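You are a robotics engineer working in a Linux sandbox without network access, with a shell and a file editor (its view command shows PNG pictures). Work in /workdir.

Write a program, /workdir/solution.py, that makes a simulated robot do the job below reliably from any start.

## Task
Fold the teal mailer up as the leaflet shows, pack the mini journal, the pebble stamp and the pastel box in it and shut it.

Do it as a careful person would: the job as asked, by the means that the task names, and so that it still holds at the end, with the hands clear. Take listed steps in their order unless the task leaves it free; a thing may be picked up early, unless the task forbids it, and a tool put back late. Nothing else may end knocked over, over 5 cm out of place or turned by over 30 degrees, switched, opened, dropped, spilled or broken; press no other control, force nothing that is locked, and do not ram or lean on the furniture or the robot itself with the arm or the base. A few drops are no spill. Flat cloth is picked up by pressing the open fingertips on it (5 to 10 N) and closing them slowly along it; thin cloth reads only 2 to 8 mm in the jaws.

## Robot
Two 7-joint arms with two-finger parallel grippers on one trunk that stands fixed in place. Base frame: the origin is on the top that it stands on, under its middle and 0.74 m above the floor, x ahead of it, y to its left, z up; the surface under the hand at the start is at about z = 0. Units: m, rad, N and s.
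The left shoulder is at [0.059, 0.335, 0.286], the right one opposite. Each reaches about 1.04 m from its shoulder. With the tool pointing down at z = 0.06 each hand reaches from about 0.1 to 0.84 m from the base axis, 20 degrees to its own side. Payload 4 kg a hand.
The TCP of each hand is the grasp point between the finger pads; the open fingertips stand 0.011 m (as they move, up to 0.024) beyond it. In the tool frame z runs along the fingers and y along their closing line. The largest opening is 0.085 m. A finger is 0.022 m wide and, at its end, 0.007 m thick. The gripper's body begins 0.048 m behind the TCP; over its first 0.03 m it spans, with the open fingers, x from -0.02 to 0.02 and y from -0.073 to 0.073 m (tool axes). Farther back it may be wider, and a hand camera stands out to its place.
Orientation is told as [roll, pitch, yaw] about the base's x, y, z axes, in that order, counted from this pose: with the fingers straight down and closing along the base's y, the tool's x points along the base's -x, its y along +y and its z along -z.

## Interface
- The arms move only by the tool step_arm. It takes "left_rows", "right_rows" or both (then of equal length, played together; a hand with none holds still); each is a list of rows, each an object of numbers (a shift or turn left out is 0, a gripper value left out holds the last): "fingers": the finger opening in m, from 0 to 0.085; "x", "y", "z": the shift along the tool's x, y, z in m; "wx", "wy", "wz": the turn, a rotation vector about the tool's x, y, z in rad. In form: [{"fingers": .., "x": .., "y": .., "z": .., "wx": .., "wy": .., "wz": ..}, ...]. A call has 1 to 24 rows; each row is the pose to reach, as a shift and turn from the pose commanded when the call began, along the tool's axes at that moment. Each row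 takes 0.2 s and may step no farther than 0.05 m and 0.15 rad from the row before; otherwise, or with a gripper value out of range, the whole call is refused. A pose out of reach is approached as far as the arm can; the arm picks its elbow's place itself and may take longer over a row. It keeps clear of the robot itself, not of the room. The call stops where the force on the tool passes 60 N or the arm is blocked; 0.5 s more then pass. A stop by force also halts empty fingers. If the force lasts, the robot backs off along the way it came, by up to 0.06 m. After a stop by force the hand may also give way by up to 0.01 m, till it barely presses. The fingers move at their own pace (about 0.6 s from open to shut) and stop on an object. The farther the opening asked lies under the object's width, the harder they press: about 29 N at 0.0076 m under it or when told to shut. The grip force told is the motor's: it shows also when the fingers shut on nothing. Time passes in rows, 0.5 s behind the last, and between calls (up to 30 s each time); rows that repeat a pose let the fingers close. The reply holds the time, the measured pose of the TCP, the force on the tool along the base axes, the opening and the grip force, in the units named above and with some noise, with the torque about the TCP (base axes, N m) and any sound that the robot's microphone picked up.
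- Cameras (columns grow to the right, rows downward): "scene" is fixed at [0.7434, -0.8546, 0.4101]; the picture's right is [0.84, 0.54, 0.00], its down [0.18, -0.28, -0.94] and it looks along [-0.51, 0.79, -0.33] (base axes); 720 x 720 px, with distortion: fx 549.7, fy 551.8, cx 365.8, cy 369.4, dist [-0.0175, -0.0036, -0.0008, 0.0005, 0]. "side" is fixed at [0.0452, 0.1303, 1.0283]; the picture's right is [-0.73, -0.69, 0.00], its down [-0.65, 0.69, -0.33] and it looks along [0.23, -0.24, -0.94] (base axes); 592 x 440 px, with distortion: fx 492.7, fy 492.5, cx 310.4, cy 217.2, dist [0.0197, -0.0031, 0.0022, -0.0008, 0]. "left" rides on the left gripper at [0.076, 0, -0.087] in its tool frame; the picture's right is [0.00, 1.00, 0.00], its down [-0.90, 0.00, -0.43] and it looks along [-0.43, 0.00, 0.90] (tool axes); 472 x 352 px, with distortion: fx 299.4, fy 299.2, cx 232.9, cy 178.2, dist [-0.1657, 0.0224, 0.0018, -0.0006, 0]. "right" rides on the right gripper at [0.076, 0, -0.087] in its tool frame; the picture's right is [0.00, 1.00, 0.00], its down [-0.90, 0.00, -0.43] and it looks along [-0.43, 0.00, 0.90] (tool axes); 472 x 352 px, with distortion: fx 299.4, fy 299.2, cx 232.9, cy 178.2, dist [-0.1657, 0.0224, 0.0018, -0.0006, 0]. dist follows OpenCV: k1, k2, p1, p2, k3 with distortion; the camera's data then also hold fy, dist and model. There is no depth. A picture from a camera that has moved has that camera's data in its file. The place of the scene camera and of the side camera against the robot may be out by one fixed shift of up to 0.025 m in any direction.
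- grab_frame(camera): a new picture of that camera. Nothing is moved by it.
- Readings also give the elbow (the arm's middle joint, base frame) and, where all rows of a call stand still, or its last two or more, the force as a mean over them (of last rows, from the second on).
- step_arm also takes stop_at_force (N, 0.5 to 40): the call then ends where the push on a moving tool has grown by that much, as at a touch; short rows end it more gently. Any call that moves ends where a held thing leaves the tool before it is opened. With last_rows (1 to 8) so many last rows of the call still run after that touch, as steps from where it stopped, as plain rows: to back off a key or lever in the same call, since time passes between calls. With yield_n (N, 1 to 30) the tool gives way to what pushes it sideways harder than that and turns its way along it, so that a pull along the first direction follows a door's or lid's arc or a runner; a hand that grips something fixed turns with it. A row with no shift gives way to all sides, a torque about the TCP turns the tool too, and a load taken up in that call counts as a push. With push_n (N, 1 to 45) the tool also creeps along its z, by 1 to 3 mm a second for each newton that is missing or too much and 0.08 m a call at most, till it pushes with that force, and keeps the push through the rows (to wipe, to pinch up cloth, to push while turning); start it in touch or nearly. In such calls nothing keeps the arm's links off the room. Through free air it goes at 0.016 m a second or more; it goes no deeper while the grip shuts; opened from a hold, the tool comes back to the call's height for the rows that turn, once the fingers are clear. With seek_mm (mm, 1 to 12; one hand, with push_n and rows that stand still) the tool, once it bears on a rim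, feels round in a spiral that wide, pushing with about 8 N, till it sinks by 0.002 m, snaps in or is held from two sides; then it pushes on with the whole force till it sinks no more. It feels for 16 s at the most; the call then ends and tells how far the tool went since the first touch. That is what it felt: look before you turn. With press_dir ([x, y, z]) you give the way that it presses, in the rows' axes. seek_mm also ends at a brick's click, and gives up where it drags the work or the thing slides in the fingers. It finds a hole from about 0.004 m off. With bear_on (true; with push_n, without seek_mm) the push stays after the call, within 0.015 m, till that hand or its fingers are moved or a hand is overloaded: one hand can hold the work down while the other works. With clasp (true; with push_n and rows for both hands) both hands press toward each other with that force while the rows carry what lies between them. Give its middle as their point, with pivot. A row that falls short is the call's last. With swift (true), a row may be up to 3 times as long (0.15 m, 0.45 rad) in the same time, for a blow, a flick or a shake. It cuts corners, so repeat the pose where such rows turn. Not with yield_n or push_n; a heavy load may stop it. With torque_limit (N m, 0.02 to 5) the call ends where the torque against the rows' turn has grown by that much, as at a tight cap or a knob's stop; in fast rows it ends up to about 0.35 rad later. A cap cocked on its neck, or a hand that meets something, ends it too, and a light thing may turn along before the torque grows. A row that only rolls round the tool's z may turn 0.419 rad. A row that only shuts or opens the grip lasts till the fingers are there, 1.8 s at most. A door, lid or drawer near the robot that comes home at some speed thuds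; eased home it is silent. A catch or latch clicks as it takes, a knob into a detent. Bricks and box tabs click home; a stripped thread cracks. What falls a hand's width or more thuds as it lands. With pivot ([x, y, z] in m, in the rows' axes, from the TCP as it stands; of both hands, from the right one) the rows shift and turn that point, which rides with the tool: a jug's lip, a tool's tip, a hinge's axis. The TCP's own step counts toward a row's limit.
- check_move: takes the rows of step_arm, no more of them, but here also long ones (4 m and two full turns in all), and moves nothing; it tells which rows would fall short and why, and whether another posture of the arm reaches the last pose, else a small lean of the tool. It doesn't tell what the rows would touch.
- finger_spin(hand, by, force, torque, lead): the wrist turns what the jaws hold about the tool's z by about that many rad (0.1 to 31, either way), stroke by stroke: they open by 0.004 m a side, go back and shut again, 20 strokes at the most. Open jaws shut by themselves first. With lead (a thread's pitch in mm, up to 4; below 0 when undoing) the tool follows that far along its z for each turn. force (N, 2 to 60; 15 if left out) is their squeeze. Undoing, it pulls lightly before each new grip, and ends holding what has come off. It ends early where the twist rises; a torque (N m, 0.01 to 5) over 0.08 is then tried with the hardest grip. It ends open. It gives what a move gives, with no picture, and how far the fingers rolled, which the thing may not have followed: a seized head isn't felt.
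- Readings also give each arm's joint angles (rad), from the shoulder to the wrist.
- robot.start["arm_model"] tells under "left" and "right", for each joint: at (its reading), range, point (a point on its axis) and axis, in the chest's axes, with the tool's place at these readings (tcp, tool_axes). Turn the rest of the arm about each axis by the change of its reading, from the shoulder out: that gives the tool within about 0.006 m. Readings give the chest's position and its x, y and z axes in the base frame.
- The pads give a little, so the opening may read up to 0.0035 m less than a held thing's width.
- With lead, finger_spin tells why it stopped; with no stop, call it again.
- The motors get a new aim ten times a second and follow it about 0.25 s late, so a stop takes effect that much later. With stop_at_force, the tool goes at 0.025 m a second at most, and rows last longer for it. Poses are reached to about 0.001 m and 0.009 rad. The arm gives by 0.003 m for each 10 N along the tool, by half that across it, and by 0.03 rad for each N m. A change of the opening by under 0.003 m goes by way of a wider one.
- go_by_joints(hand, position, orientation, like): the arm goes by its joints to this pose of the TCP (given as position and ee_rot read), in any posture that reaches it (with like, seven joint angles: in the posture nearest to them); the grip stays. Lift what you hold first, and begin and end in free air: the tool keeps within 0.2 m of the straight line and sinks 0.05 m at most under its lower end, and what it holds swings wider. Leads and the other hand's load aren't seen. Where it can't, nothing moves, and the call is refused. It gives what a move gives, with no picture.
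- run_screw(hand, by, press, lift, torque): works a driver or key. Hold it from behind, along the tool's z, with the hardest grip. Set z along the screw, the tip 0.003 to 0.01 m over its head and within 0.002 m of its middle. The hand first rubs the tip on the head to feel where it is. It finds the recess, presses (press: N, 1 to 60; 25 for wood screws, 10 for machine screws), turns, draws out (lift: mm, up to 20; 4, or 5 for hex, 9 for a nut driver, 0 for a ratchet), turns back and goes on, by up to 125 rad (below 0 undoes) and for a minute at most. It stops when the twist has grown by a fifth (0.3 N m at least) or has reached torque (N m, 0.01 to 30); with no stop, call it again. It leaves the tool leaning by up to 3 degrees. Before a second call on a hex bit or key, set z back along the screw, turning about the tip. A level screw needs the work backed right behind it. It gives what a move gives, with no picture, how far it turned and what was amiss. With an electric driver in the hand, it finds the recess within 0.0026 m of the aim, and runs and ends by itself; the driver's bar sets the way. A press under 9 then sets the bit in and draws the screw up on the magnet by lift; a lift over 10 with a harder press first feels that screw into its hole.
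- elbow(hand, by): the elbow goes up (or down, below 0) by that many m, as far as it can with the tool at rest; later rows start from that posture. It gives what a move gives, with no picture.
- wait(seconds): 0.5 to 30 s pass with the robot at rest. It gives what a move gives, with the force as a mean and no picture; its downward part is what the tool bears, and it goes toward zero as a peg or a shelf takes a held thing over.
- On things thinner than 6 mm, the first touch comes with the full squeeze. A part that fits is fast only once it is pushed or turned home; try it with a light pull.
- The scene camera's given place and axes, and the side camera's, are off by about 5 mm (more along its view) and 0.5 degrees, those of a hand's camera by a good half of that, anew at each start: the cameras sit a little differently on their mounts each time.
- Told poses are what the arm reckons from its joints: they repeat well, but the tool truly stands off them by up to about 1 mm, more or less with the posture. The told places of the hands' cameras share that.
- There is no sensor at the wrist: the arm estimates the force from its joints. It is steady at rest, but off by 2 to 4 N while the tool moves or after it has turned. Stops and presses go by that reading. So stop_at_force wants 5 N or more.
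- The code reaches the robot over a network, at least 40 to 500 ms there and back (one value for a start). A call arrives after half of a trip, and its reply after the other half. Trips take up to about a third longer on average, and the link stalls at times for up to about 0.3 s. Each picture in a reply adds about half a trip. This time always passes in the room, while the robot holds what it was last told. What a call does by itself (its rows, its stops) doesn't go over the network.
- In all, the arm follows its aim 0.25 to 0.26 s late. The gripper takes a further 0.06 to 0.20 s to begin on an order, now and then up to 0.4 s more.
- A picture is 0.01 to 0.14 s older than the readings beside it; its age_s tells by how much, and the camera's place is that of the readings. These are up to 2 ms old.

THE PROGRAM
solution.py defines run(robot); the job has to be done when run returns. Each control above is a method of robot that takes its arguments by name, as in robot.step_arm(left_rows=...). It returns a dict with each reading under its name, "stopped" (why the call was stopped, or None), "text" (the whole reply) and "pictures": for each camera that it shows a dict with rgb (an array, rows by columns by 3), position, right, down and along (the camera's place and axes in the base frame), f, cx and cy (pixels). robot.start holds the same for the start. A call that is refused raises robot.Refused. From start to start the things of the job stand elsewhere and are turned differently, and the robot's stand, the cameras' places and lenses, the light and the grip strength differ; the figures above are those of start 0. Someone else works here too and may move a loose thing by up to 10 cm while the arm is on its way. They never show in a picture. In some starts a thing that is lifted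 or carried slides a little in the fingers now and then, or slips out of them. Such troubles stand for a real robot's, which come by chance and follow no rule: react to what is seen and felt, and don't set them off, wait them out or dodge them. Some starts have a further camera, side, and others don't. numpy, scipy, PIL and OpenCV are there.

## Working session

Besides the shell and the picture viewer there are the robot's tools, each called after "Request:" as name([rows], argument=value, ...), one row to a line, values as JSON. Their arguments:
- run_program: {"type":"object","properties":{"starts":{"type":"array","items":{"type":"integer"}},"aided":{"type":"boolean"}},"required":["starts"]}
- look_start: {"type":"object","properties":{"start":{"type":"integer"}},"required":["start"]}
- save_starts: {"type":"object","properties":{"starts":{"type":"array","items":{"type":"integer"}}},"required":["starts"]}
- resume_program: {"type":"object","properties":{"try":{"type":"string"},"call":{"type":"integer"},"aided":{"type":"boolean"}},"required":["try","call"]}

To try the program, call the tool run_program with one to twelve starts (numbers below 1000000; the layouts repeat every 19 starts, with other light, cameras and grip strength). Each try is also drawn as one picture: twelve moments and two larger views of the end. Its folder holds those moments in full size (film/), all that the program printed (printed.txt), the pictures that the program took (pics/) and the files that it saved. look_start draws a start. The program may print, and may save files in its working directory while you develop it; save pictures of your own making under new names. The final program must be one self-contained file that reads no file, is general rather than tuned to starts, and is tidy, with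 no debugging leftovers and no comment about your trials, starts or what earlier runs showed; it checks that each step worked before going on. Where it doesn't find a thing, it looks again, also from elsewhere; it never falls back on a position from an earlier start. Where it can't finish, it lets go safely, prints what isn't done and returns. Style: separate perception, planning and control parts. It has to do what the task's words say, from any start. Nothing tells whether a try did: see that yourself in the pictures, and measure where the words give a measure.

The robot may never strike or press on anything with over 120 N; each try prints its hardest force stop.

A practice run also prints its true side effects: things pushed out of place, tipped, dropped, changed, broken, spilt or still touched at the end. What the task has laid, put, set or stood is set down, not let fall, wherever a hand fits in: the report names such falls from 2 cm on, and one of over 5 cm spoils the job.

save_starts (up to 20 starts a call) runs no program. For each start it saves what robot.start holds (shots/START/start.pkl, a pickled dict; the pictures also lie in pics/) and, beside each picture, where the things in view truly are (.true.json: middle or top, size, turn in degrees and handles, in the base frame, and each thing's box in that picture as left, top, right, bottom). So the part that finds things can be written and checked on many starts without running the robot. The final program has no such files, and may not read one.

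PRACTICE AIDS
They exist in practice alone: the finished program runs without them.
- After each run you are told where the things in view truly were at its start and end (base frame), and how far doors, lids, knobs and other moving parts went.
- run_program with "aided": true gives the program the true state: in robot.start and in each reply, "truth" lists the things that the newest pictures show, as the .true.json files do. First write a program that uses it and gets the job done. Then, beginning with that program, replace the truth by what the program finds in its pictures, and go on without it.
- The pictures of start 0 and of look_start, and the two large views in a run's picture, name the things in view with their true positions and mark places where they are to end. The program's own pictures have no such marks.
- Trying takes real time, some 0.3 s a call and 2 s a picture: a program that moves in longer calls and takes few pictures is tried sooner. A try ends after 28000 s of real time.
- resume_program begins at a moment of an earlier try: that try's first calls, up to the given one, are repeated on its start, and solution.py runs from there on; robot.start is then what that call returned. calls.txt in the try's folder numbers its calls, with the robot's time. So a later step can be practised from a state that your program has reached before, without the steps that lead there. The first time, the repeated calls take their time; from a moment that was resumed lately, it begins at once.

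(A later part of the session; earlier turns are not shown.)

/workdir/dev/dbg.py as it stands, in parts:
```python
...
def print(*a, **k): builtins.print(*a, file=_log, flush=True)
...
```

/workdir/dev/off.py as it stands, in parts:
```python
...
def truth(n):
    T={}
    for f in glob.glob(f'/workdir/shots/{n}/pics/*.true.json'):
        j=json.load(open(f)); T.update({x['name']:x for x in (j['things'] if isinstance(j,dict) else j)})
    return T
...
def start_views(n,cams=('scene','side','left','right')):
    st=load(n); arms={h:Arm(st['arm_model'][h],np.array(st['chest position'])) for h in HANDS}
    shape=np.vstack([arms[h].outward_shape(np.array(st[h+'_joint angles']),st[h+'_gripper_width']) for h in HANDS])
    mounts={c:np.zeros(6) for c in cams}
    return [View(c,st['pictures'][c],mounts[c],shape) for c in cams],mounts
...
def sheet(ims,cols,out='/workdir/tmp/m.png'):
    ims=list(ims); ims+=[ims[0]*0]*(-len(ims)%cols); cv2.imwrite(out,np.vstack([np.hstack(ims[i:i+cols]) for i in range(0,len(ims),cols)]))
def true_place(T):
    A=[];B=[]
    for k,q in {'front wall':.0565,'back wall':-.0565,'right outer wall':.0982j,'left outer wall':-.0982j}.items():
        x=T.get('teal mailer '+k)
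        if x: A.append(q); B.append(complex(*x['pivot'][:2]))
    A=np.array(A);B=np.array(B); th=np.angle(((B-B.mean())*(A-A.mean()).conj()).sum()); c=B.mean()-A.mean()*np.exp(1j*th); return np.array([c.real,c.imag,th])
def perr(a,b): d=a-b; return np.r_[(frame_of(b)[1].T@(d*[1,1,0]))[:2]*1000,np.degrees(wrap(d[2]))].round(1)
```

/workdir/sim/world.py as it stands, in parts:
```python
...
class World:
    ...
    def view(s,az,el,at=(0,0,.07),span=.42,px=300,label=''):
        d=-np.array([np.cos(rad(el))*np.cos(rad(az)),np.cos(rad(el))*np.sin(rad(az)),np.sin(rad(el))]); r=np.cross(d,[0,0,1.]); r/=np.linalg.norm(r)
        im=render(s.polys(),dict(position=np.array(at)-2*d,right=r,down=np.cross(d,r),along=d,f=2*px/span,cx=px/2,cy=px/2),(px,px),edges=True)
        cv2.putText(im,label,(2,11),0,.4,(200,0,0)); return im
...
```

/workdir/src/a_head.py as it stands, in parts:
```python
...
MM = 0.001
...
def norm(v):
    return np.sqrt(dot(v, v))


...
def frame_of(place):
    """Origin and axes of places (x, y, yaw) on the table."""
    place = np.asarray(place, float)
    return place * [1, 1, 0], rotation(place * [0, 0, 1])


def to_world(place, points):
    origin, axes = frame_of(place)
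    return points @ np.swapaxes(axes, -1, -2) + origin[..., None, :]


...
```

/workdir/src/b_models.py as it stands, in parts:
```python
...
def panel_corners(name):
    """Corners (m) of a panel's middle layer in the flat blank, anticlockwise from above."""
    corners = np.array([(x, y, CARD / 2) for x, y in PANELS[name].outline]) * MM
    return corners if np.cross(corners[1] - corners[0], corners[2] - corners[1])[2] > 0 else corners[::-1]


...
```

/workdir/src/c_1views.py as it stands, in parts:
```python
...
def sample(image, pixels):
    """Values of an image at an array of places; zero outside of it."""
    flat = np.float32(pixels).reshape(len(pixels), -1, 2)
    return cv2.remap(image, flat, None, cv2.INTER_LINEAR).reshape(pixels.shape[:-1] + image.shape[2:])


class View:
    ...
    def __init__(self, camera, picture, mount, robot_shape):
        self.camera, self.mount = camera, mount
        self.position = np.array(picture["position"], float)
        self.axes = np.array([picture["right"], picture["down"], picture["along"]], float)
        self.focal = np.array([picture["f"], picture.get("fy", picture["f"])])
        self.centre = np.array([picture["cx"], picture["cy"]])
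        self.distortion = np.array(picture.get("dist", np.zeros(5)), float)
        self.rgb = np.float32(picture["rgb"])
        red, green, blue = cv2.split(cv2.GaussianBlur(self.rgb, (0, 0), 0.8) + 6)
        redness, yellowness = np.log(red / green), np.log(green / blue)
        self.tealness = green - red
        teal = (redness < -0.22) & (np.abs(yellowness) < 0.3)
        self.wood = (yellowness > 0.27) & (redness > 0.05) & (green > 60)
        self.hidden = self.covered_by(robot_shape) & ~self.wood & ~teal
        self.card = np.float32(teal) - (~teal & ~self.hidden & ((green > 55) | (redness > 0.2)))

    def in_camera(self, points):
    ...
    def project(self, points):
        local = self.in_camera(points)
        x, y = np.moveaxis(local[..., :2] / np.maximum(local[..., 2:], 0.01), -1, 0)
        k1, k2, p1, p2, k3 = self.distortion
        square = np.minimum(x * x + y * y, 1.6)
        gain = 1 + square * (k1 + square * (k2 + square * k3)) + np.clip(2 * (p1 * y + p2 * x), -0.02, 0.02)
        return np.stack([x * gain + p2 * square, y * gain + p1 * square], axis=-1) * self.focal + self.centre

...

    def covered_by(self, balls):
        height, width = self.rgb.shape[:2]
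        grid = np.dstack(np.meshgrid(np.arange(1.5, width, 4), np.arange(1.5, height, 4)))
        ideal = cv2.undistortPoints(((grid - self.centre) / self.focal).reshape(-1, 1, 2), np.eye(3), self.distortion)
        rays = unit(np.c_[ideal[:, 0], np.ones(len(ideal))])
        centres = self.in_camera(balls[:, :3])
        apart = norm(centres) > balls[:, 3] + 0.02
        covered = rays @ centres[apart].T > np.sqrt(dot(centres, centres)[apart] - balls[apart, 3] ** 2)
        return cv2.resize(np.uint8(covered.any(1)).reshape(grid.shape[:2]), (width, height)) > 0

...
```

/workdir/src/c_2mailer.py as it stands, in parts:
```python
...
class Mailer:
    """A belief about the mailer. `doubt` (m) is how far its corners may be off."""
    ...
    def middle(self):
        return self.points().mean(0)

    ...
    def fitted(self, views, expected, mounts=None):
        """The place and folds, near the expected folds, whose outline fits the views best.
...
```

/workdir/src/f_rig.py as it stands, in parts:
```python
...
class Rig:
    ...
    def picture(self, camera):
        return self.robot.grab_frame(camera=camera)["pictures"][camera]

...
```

View /workdir/tmp/m.png

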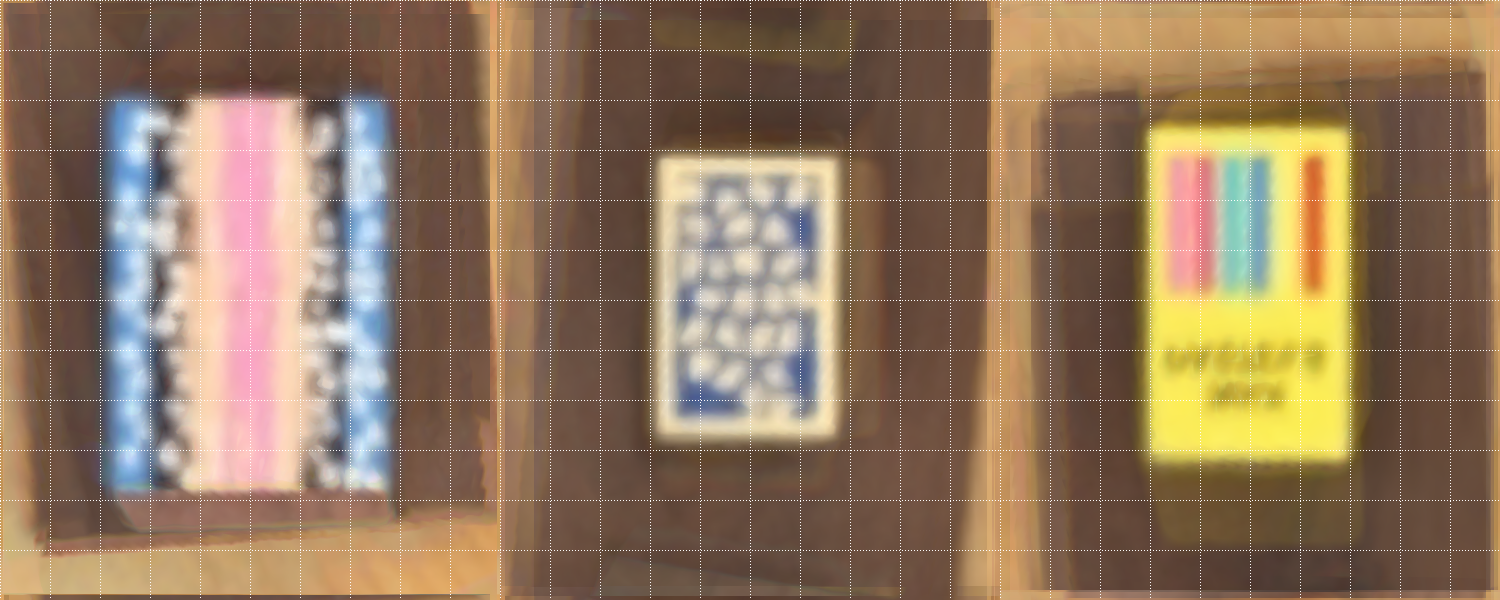

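```bash
cd /workdir && cat > src/c_3things.py <<'E'
# ======================================================================
# Perception: the things to pack and the board under them
# ======================================================================

PINE, WALNUT, TEAL = (215, 170, 115), (95, 68, 58), (55, 115, 115)
COLOUR_AXES = np.float32([[0.3, 0.3, 0.3], [0.7, -0.7, 0], [0.4, 0.4, -0.8]])


@dataclass(frozen=True)
class Thing:
    """A block (mm) and the print on its top: a ground colour and patches (x, y, width, length, colour)."""
    name: str
    width: float
    length: float
    height: float
    colour: tuple
    patches: tuple = ()

    def corners(self):
        return np.array([(-1, -1, 0), (1, -1, 0), (1, 1, 0), (-1, 1, 0)]) * [self.width, self.length, 0] * MM / 2

    def drawing(self, cell, ground):
        """Its top as it looks on a ground, in cells of the given size (mm)."""
        x, y = (np.arange(-(count := round(0.62 * size / cell)), count + 1) * cell for size in (self.width, self.length))
        image = np.float32(ground)
        for at_x, at_y, width, length, colour in ((0, 0, self.width, self.length, self.colour), *self.patches):
            cover = np.outer(np.clip((length / 2 - np.abs(y - at_y)) / cell + 0.5, 0, 1),
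                             np.clip((width / 2 - np.abs(x - at_x)) / cell + 0.5, 0, 1))
            image = image + cover[..., None] * (colour - image)
        return np.float32(image)


BOARD = Thing("board", 100, 300, 6, WALNUT, ((0, 0, 40, 280, (160, 135, 110)),))
CONTENTS = (
    Thing("mini journal", 55, 78, 18, (130, 175, 220),
          ((0, 0, 38, 78, (125, 120, 122)), (0, 0, 24, 78, (248, 205, 178)), (0, 0, 10, 78, (250, 172, 194)))),
    Thing("pastel box", 40, 66, 18, (250, 235, 95),
          ((-11.5, -15, 9, 28, (245, 140, 150)), (-1, -15, 10, 28, (125, 195, 185)), (13, -15, 4, 28, (220, 100, 45)),
           (0, 14, 28, 12, (205, 185, 70)))),
    Thing("pebble stamp", 36, 56, 19, (235, 220, 185),
          ((0, 0, 28, 49, (175, 172, 172)), (-11, 20, 7, 7, (70, 85, 135)), (11, 13, 5, 21, (90, 100, 140)),
           (11, -15, 4, 9, (90, 100, 140)))),
)


def likeness(image, drawing):
    """Correlation of a drawing with each part of an image. A chequered channel keeps plain parts from matching."""
    def features(rgb, chequer):
        plain = cv2.GaussianBlur(rgb @ COLOUR_AXES.T, (0, 0), 0.8)
        return np.dstack([plain, np.float32(np.indices(rgb.shape[:2]).sum(0) % 2 * chequer)])

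    return cv2.matchTemplate(features(image, 30), features(drawing, 0), cv2.TM_CCOEFF_NORMED)


def best_match(thing, views, centre, radius, yaws, cell, top):
    """The place at which the views show the thing's top best, and the likeness there in the clearest view."""
    drawings = [thing.drawing(cell, ground) for ground in (PINE, WALNUT, TEAL) if ground != thing.colour]
    rim = np.array(drawings[0].shape[:2]) // 2
    count = int(radius / MM / cell)
    rows, columns = (np.arange(-count - extra, count + extra + 1) * cell * MM for extra in rim)
    cells = np.stack(np.broadcast_arrays(columns, rows[:, None], top), axis=-1)
    found = []
    for yaw in yaws:
        points = to_world([*centre[:2], yaw], cells)
        images = [view.colours_at(points, PINE) for view in views]
        for drawing in drawings:
            scores = np.array([likeness(image, drawing) for image in images]).clip(0)
            total = (scores ** 4).sum(0)
            row, column = np.unravel_index(total.argmax(), total.shape)
            place = np.append(points[row + rim[0], column + rim[1], :2], yaw)
            found.append((total.max(), place, scores[:, row, column].max()))
    return max(found, key=lambda match: match[0])[1:]


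def find_thing(thing, views, centre, radius, level_at):
    """The place of a thing within a radius of a centre; None if it doesn't show there.

    `level_at` gives the height of what lies under a place.
    """
    searches = ((radius, np.arange(0, 360, 12), thing.width / 13), (thing.width / 5 * MM, np.arange(-9, 10, 1.5), thing.width / 36))
    place = np.append(centre[:2], 0.0)
    for reach, turns, cell in searches:
        top = level_at(place) + thing.height * MM
        place, score = best_match(thing, views, place, reach, place[2] + np.radians(turns), cell, top)
    find_thing.score = score
    return place if score > 0.0 else None


E
cat > src/c_4room.py <<'E'
# ======================================================================
# Perception: the table, and what stands on it and behind it
# ======================================================================

CELL = 0.01
MAP_CORNER = np.array([-0.7, -1.2, 0.0])
MAP_CELLS = MAP_CORNER + CELL * np.moveaxis(np.indices((200, 240, 1))[..., 0], 0, -1)
UNKNOWN_HEIGHT = 0.29
BOARD_HEIGHT = 0.026


def within(place, points, thing, margin=0.0):
    """Whether points lie over a thing at a place."""
    origin, axes = frame_of(place)
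    return np.all(np.abs((points - origin) @ axes)[..., :2] < thing.corners()[2, :2] + margin, axis=-1)


class Room:
    """A map of the table. Where no view shows its wood, something stands; behind its far edge is a wall."""

    def __init__(self, views, mailer, board):
        self.board = board
        colours = np.array([view.colours_at(MAP_CELLS, np.nan) for view in views])
        seen = np.isfinite(colours[..., 0]).any(0)
        wood = np.any([sample(np.float32(view.wood), view.project(MAP_CELLS)) > 0.9 for view in views], axis=0)
        blank = cKDTree(mailer.points()).query(MAP_CELLS, distance_upper_bound=0.04)[0] < 0.04
        near = norm(MAP_CELLS - mailer.middle()) < 0.85

        standing = np.vstack([mailer.points(), np.zeros(3)] + ([] if board is None else [to_world(board, BOARD.corners())]))
        self.axes, front = self.front_edge(colours, near, mailer)
        spots, cells = standing @ self.axes, MAP_CELLS @ self.axes
        self.low, self.high = spots.min(0) - 0.04, spots.max(0) + 0.04
        beside = (cells[..., 1] > self.low[1] - 0.3) & (cells[..., 1] < self.high[1] + 0.3)
        plain_wood = ndimage.binary_opening(wood & beside & near, iterations=2)
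        self.wall = min(np.append(cells[plain_wood, 0], self.low[0]))
        self.low[0], self.high[0] = self.wall + 0.05, min(front - 0.015, self.high[0] + 0.06)

        bare = wood | blank | (cells[..., 0] > front - 0.05) | self.over_board(MAP_CELLS, 0.03)
        nearest_seen = ndimage.distance_transform_edt(~(seen | bare), return_distances=False, return_indices=True)
        taken = ndimage.binary_opening(~bare[tuple(nearest_seen)] & (cells[..., 0] > self.wall) & near, iterations=3)
        self.heights = np.minimum(UNKNOWN_HEIGHT, 0.08 * taken + 3 * CELL * ndimage.distance_transform_edt(taken))
        solid = np.arange(60) * CELL < self.heights[..., None]
        solid[0, 0, 0] = True
        self.distances = np.float32(ndimage.distance_transform_edt(~solid) - ndimage.distance_transform_edt(solid)) * CELL

    @staticmethod
    def front_edge(colours, near, mailer):
        """The table's axes, and how far along the first one its edge in front of the mailer lies."""
        yellow = np.where(colours[..., 0] > colours[..., 1], colours[..., 1] - colours[..., 2], np.nan)
        slopes = np.clip(np.gradient(np.where(yellow > 12, yellow, np.nan), axis=(1, 2)), -12, 12)
        slope = np.nansum(slopes, axis=1) / np.sqrt(np.isfinite(slopes).sum(1) + 0.5)
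        edges = []
        for turn in np.radians(np.arange(-45, 46)):
            axes = frame_of(mailer.place + [0, 0, turn])[1]
            first = (to_world(mailer.place, panel_corners("floor")) @ axes[:, 0]).max()
            drops, at = np.histogram(MAP_CELLS[near] @ axes[:, 0], 25, (first, first + 25 * CELL),
                                     weights=-axes[:2, 0] @ slope[:, near])
            drops = drops[1:] + drops[:-1]
            edges.append((drops.max(), axes, at[drops.argmax() + 1]))
        return max(edges, key=lambda edge: edge[0])[1:]

    def over_board(self, points, margin=0.0):
        return self.board is not None and within(self.board, points, BOARD, margin)

    def level_at(self, place):
        return BOARD.height * MM * self.over_board(place * [1, 1, 0])

    def bears(self, points):
        """Whether points are surely on the table."""
        spots = (points @ self.axes)[..., :2]
        return np.all((spots > self.low[:2]) & (spots < self.high[:2]), axis=-1)

    def clearance(self, points):
        cell = np.clip(np.rint((points - MAP_CORNER) / CELL), 0, np.array(self.distances.shape) - 1).astype(int)
        gaps = np.minimum(self.distances[cell[..., 0], cell[..., 1], cell[..., 2]], points @ self.axes[:, 0] - self.wall)
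        if self.board is not None:
            origin, axes = frame_of(self.board)
            beyond = np.abs((points - origin) @ axes) - BOARD.corners()[2] - BOARD_HEIGHT * Z
            gaps = np.minimum(gaps, norm(np.maximum(beyond, 0)))
        return gaps


E
python3 - <<'E'
s=open('/workdir/src/c_1views.py').read()
s=s.replace('''    def covered_by(''','''    def colours_at(self, points, unseen):
        """The colours that points show; `unseen` where the robot hides them or they are out of the picture."""
        pixels = self.project(points)
        return np.where(sample(self.open, pixels)[..., None] > 0.99, sample(self.rgb, pixels), np.float32(unseen))

    def covered_by(''')
s=s.replace('''        self.hidden = self.covered_by(robot_shape) & ~self.wood & ~teal
        self.card = np.float32(teal) - (~teal & ~self.hidden & ((green > 55) | (redness > 0.2)))''','''        hidden = self.covered_by(robot_shape) & ~self.wood & ~teal
        self.open = np.float32(~hidden)
        self.card = np.float32(teal) - (~teal & ~hidden & ((green > 55) | (redness > 0.2)))''').replace("(redness > 0.05)","(redness > -0.02)")
open('/workdir/src/c_1views.py','w').write(s)
E
cat >> dev/off.py <<'E'
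def tplace(x): return np.array([*x['centre'][:2],np.radians(x['yaw'])])
def terr(a,b): e=perr(a,b); e[2]=(e[2]+90)%180-90; return e
def room_picture(R,V,T):
    im=np.nan_to_num(np.nanmedian([v.colours_at(MAP_CELLS,np.nan) for v in V],0)); c=MAP_CELLS@R.axes
    im[R.heights>0]=im[R.heights>0]*.5+[120,0,0]; b=R.bears(MAP_CELLS); im[b^ndimage.binary_erosion(b)]=[0,255,0]; im[np.abs(c[...,0]-R.wall)<.006]=[0,0,255]
    if R.board is not None: b=R.over_board(MAP_CELLS); im[b^ndimage.binary_erosion(b)]=[255,255,255]
    if 'leaflet' in T: b=within(tplace(T['leaflet']),MAP_CELLS,Thing('',420,193,1,())); im[b^ndimage.binary_erosion(b)]=[255,255,0]
    return cv2.resize(np.uint8(im)[::-1,::-1,::-1],None,fx=1.6,fy=1.6)
import warnings; warnings.filterwarnings('ignore','All-NaN')
E
cat > tmp/v4.py <<'E'
exec(open('/workdir/dev/off.py').read())
ims=[]
for n in range(19):
    V,mounts=start_views(n); T=truth(n); m=Mailer(true_place(T),{}).fitted(V,{},mounts); t=time.time()
    b=find_thing(BOARD,V,m.middle(),.65,lambda p:0); out=[terr(b,tplace(T['narrow walnut board'])) if 'narrow walnut board' in T else '', '%.2f'%find_thing.score,'%.1fs'%(time.time()-t)]; t=time.time()
    R=Room(V,m,b); out.append('%.1fs'%(time.time()-t)); ims.append(room_picture(R,V,T)); t=time.time()
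    for th in CONTENTS:
        p=find_thing(th,V,b,.27,R.level_at); out+=[terr(p,tplace(T[th.name])),'%.2f'%find_thing.score]
    print(n,*out,'%.1fs'%(time.time()-t))
sheet(ims,5)
E
python3 tmp/v4.py
```

```text
0 [-0.6 -3.4 -0.5] 0.63 3.2s 0.8s [-0.4 -1.4  0. ] 0.90 [-0.7 -0.9 -0.5] 0.80 [-0.8 -1.1 -1.5] 0.87 11.3s
1 [1.8 1.8 0. ] 0.62 3.1s 0.7s [ 0.8 -0.4  0.5] 0.82 [2.5 2.2 0. ] 0.89 [2.2 2.5 0.5] 0.89 11.0s
2 [2.  5.1 0. ] 0.48 3.0s 0.8s [1.9 4.3 0.5] 0.85 [2.8 2.  1.5] 0.81 [1.3 3.2 0.5] 0.84 10.9s
3 [ 3.7 -4.   1. ] 0.58 3.0s 0.7s [ 3.8 -4.1  0. ] 0.88 [ 3.5 -3.2  1. ] 0.85 [ 3.7 -3.7  0. ] 0.84 11.2s
4 [-6.5  0.9 -2. ] 0.59 3.2s 0.7s [35.9 -9.9  0. ] 0.86 [34.4 -8.9 -0.5] 0.86 [-7.6 -0.2  0. ] 0.87 11.0s
5 [-693.9 -196.4  -87.5] 0.56 3.0s 0.7s [-511.1 -168.    61.5] 0.46 [-482.1  -53.7   50.5] 0.49 [-467.4 -145.7  -33. ] 0.51 10.8s
6 [ 2.3 -4.8 -1.5] 0.67 3.1s 0.8s [ 0.5 -2.3  0.5] 0.88 [ 0.5 -3.6  0. ] 0.89 [ 1.5 -3.  -1. ] 0.86 10.6s
7 [-2.2 -3.8 -0.5] 0.65 3.0s 0.7s [-1.3 -2.2  0. ] 0.89 [-1.3 -3.2  1. ] 0.89 [-1.1 -2.9  0. ] 0.87 10.9s
8 [ 2.2  0.8 -1. ] 0.61 3.0s 0.7s [ 0.9  0.2 -0.5] 0.88 [ 1.4  1.2 -1. ] 0.81 [ 2.   1.7 -0.5] 0.85 10.5s
9 [ 1.6 -2.1 -1. ] 0.62 2.7s 0.6s [ 0.6 -3.8 -0.5] 0.87 [ 1.4 -7.2  0.5] 0.80 [ 1.6 -8.  -0.5] 0.85 10.0s
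10  0.62 3.0s 0.7s [-0.8 -2.7 -0.5] 0.90 [-1.3 -3.   0.5] 0.80 [-1.2 -3.1 -0.5] 0.86 10.3s
11  0.60 2.8s 0.6s [ 1.2 -3.6  0.5] 0.89 [ 0.4 -4.1  1.5] 0.90 [ 2.1 -2.9 -1. ] 0.84 9.7s
12 [-2.6 -4.1  0. ] 0.61 2.7s 0.7s [ 0.2  3.  -1. ] 0.88 [-1.1  0.9  0. ] 0.85 [-1.2  1.3 -1. ] 0.89 9.8s
13 [ 3.7  0.5 -0.5] 0.59 2.7s 0.7s [ 2.1 -1.   0. ] 0.86 [1.5 2.2 1. ] 0.89 [1.9 2.  0. ] 0.85 8.4s
14  0.63 2.3s 0.6s [2.  2.4 0. ] 0.86 [1.9 1.5 1. ] 0.85 [1.8 2.3 0. ] 0.87 9.1s
15 [ 0.4 -4.8 -1. ] 0.50 2.6s 0.6s [ 0.4 -1.9 -0.5] 0.88 [-0.3 -1.   0.5] 0.86 [ 1.7 -1.9 -0.5] 0.84 9.5s
16 [ 2.4 -3.9  0.5] 0.60 2.6s 0.7s [-0.  -3.8  1. ] 0.88 [ 0.6 -3.4  0.5] 0.89 [ 0.7 -3.1 -0.5] 0.84 9.5s
17 [-0.8 -4.7  0. ] 0.58 2.7s 0.7s [-1.3  0.4  0.5] 0.88 [-2.2  0.3  0. ] 0.90 [-0.8 -0.6 -1. ] 0.83 9.5s
18 [2.3 6.5 0. ] 0.66 2.6s 0.7s [0.6 5.2 0.5] 0.90 [0.2 5.5 1.5] 0.89 [-0.3  5.3  0.5] 0.86 9.2s
```

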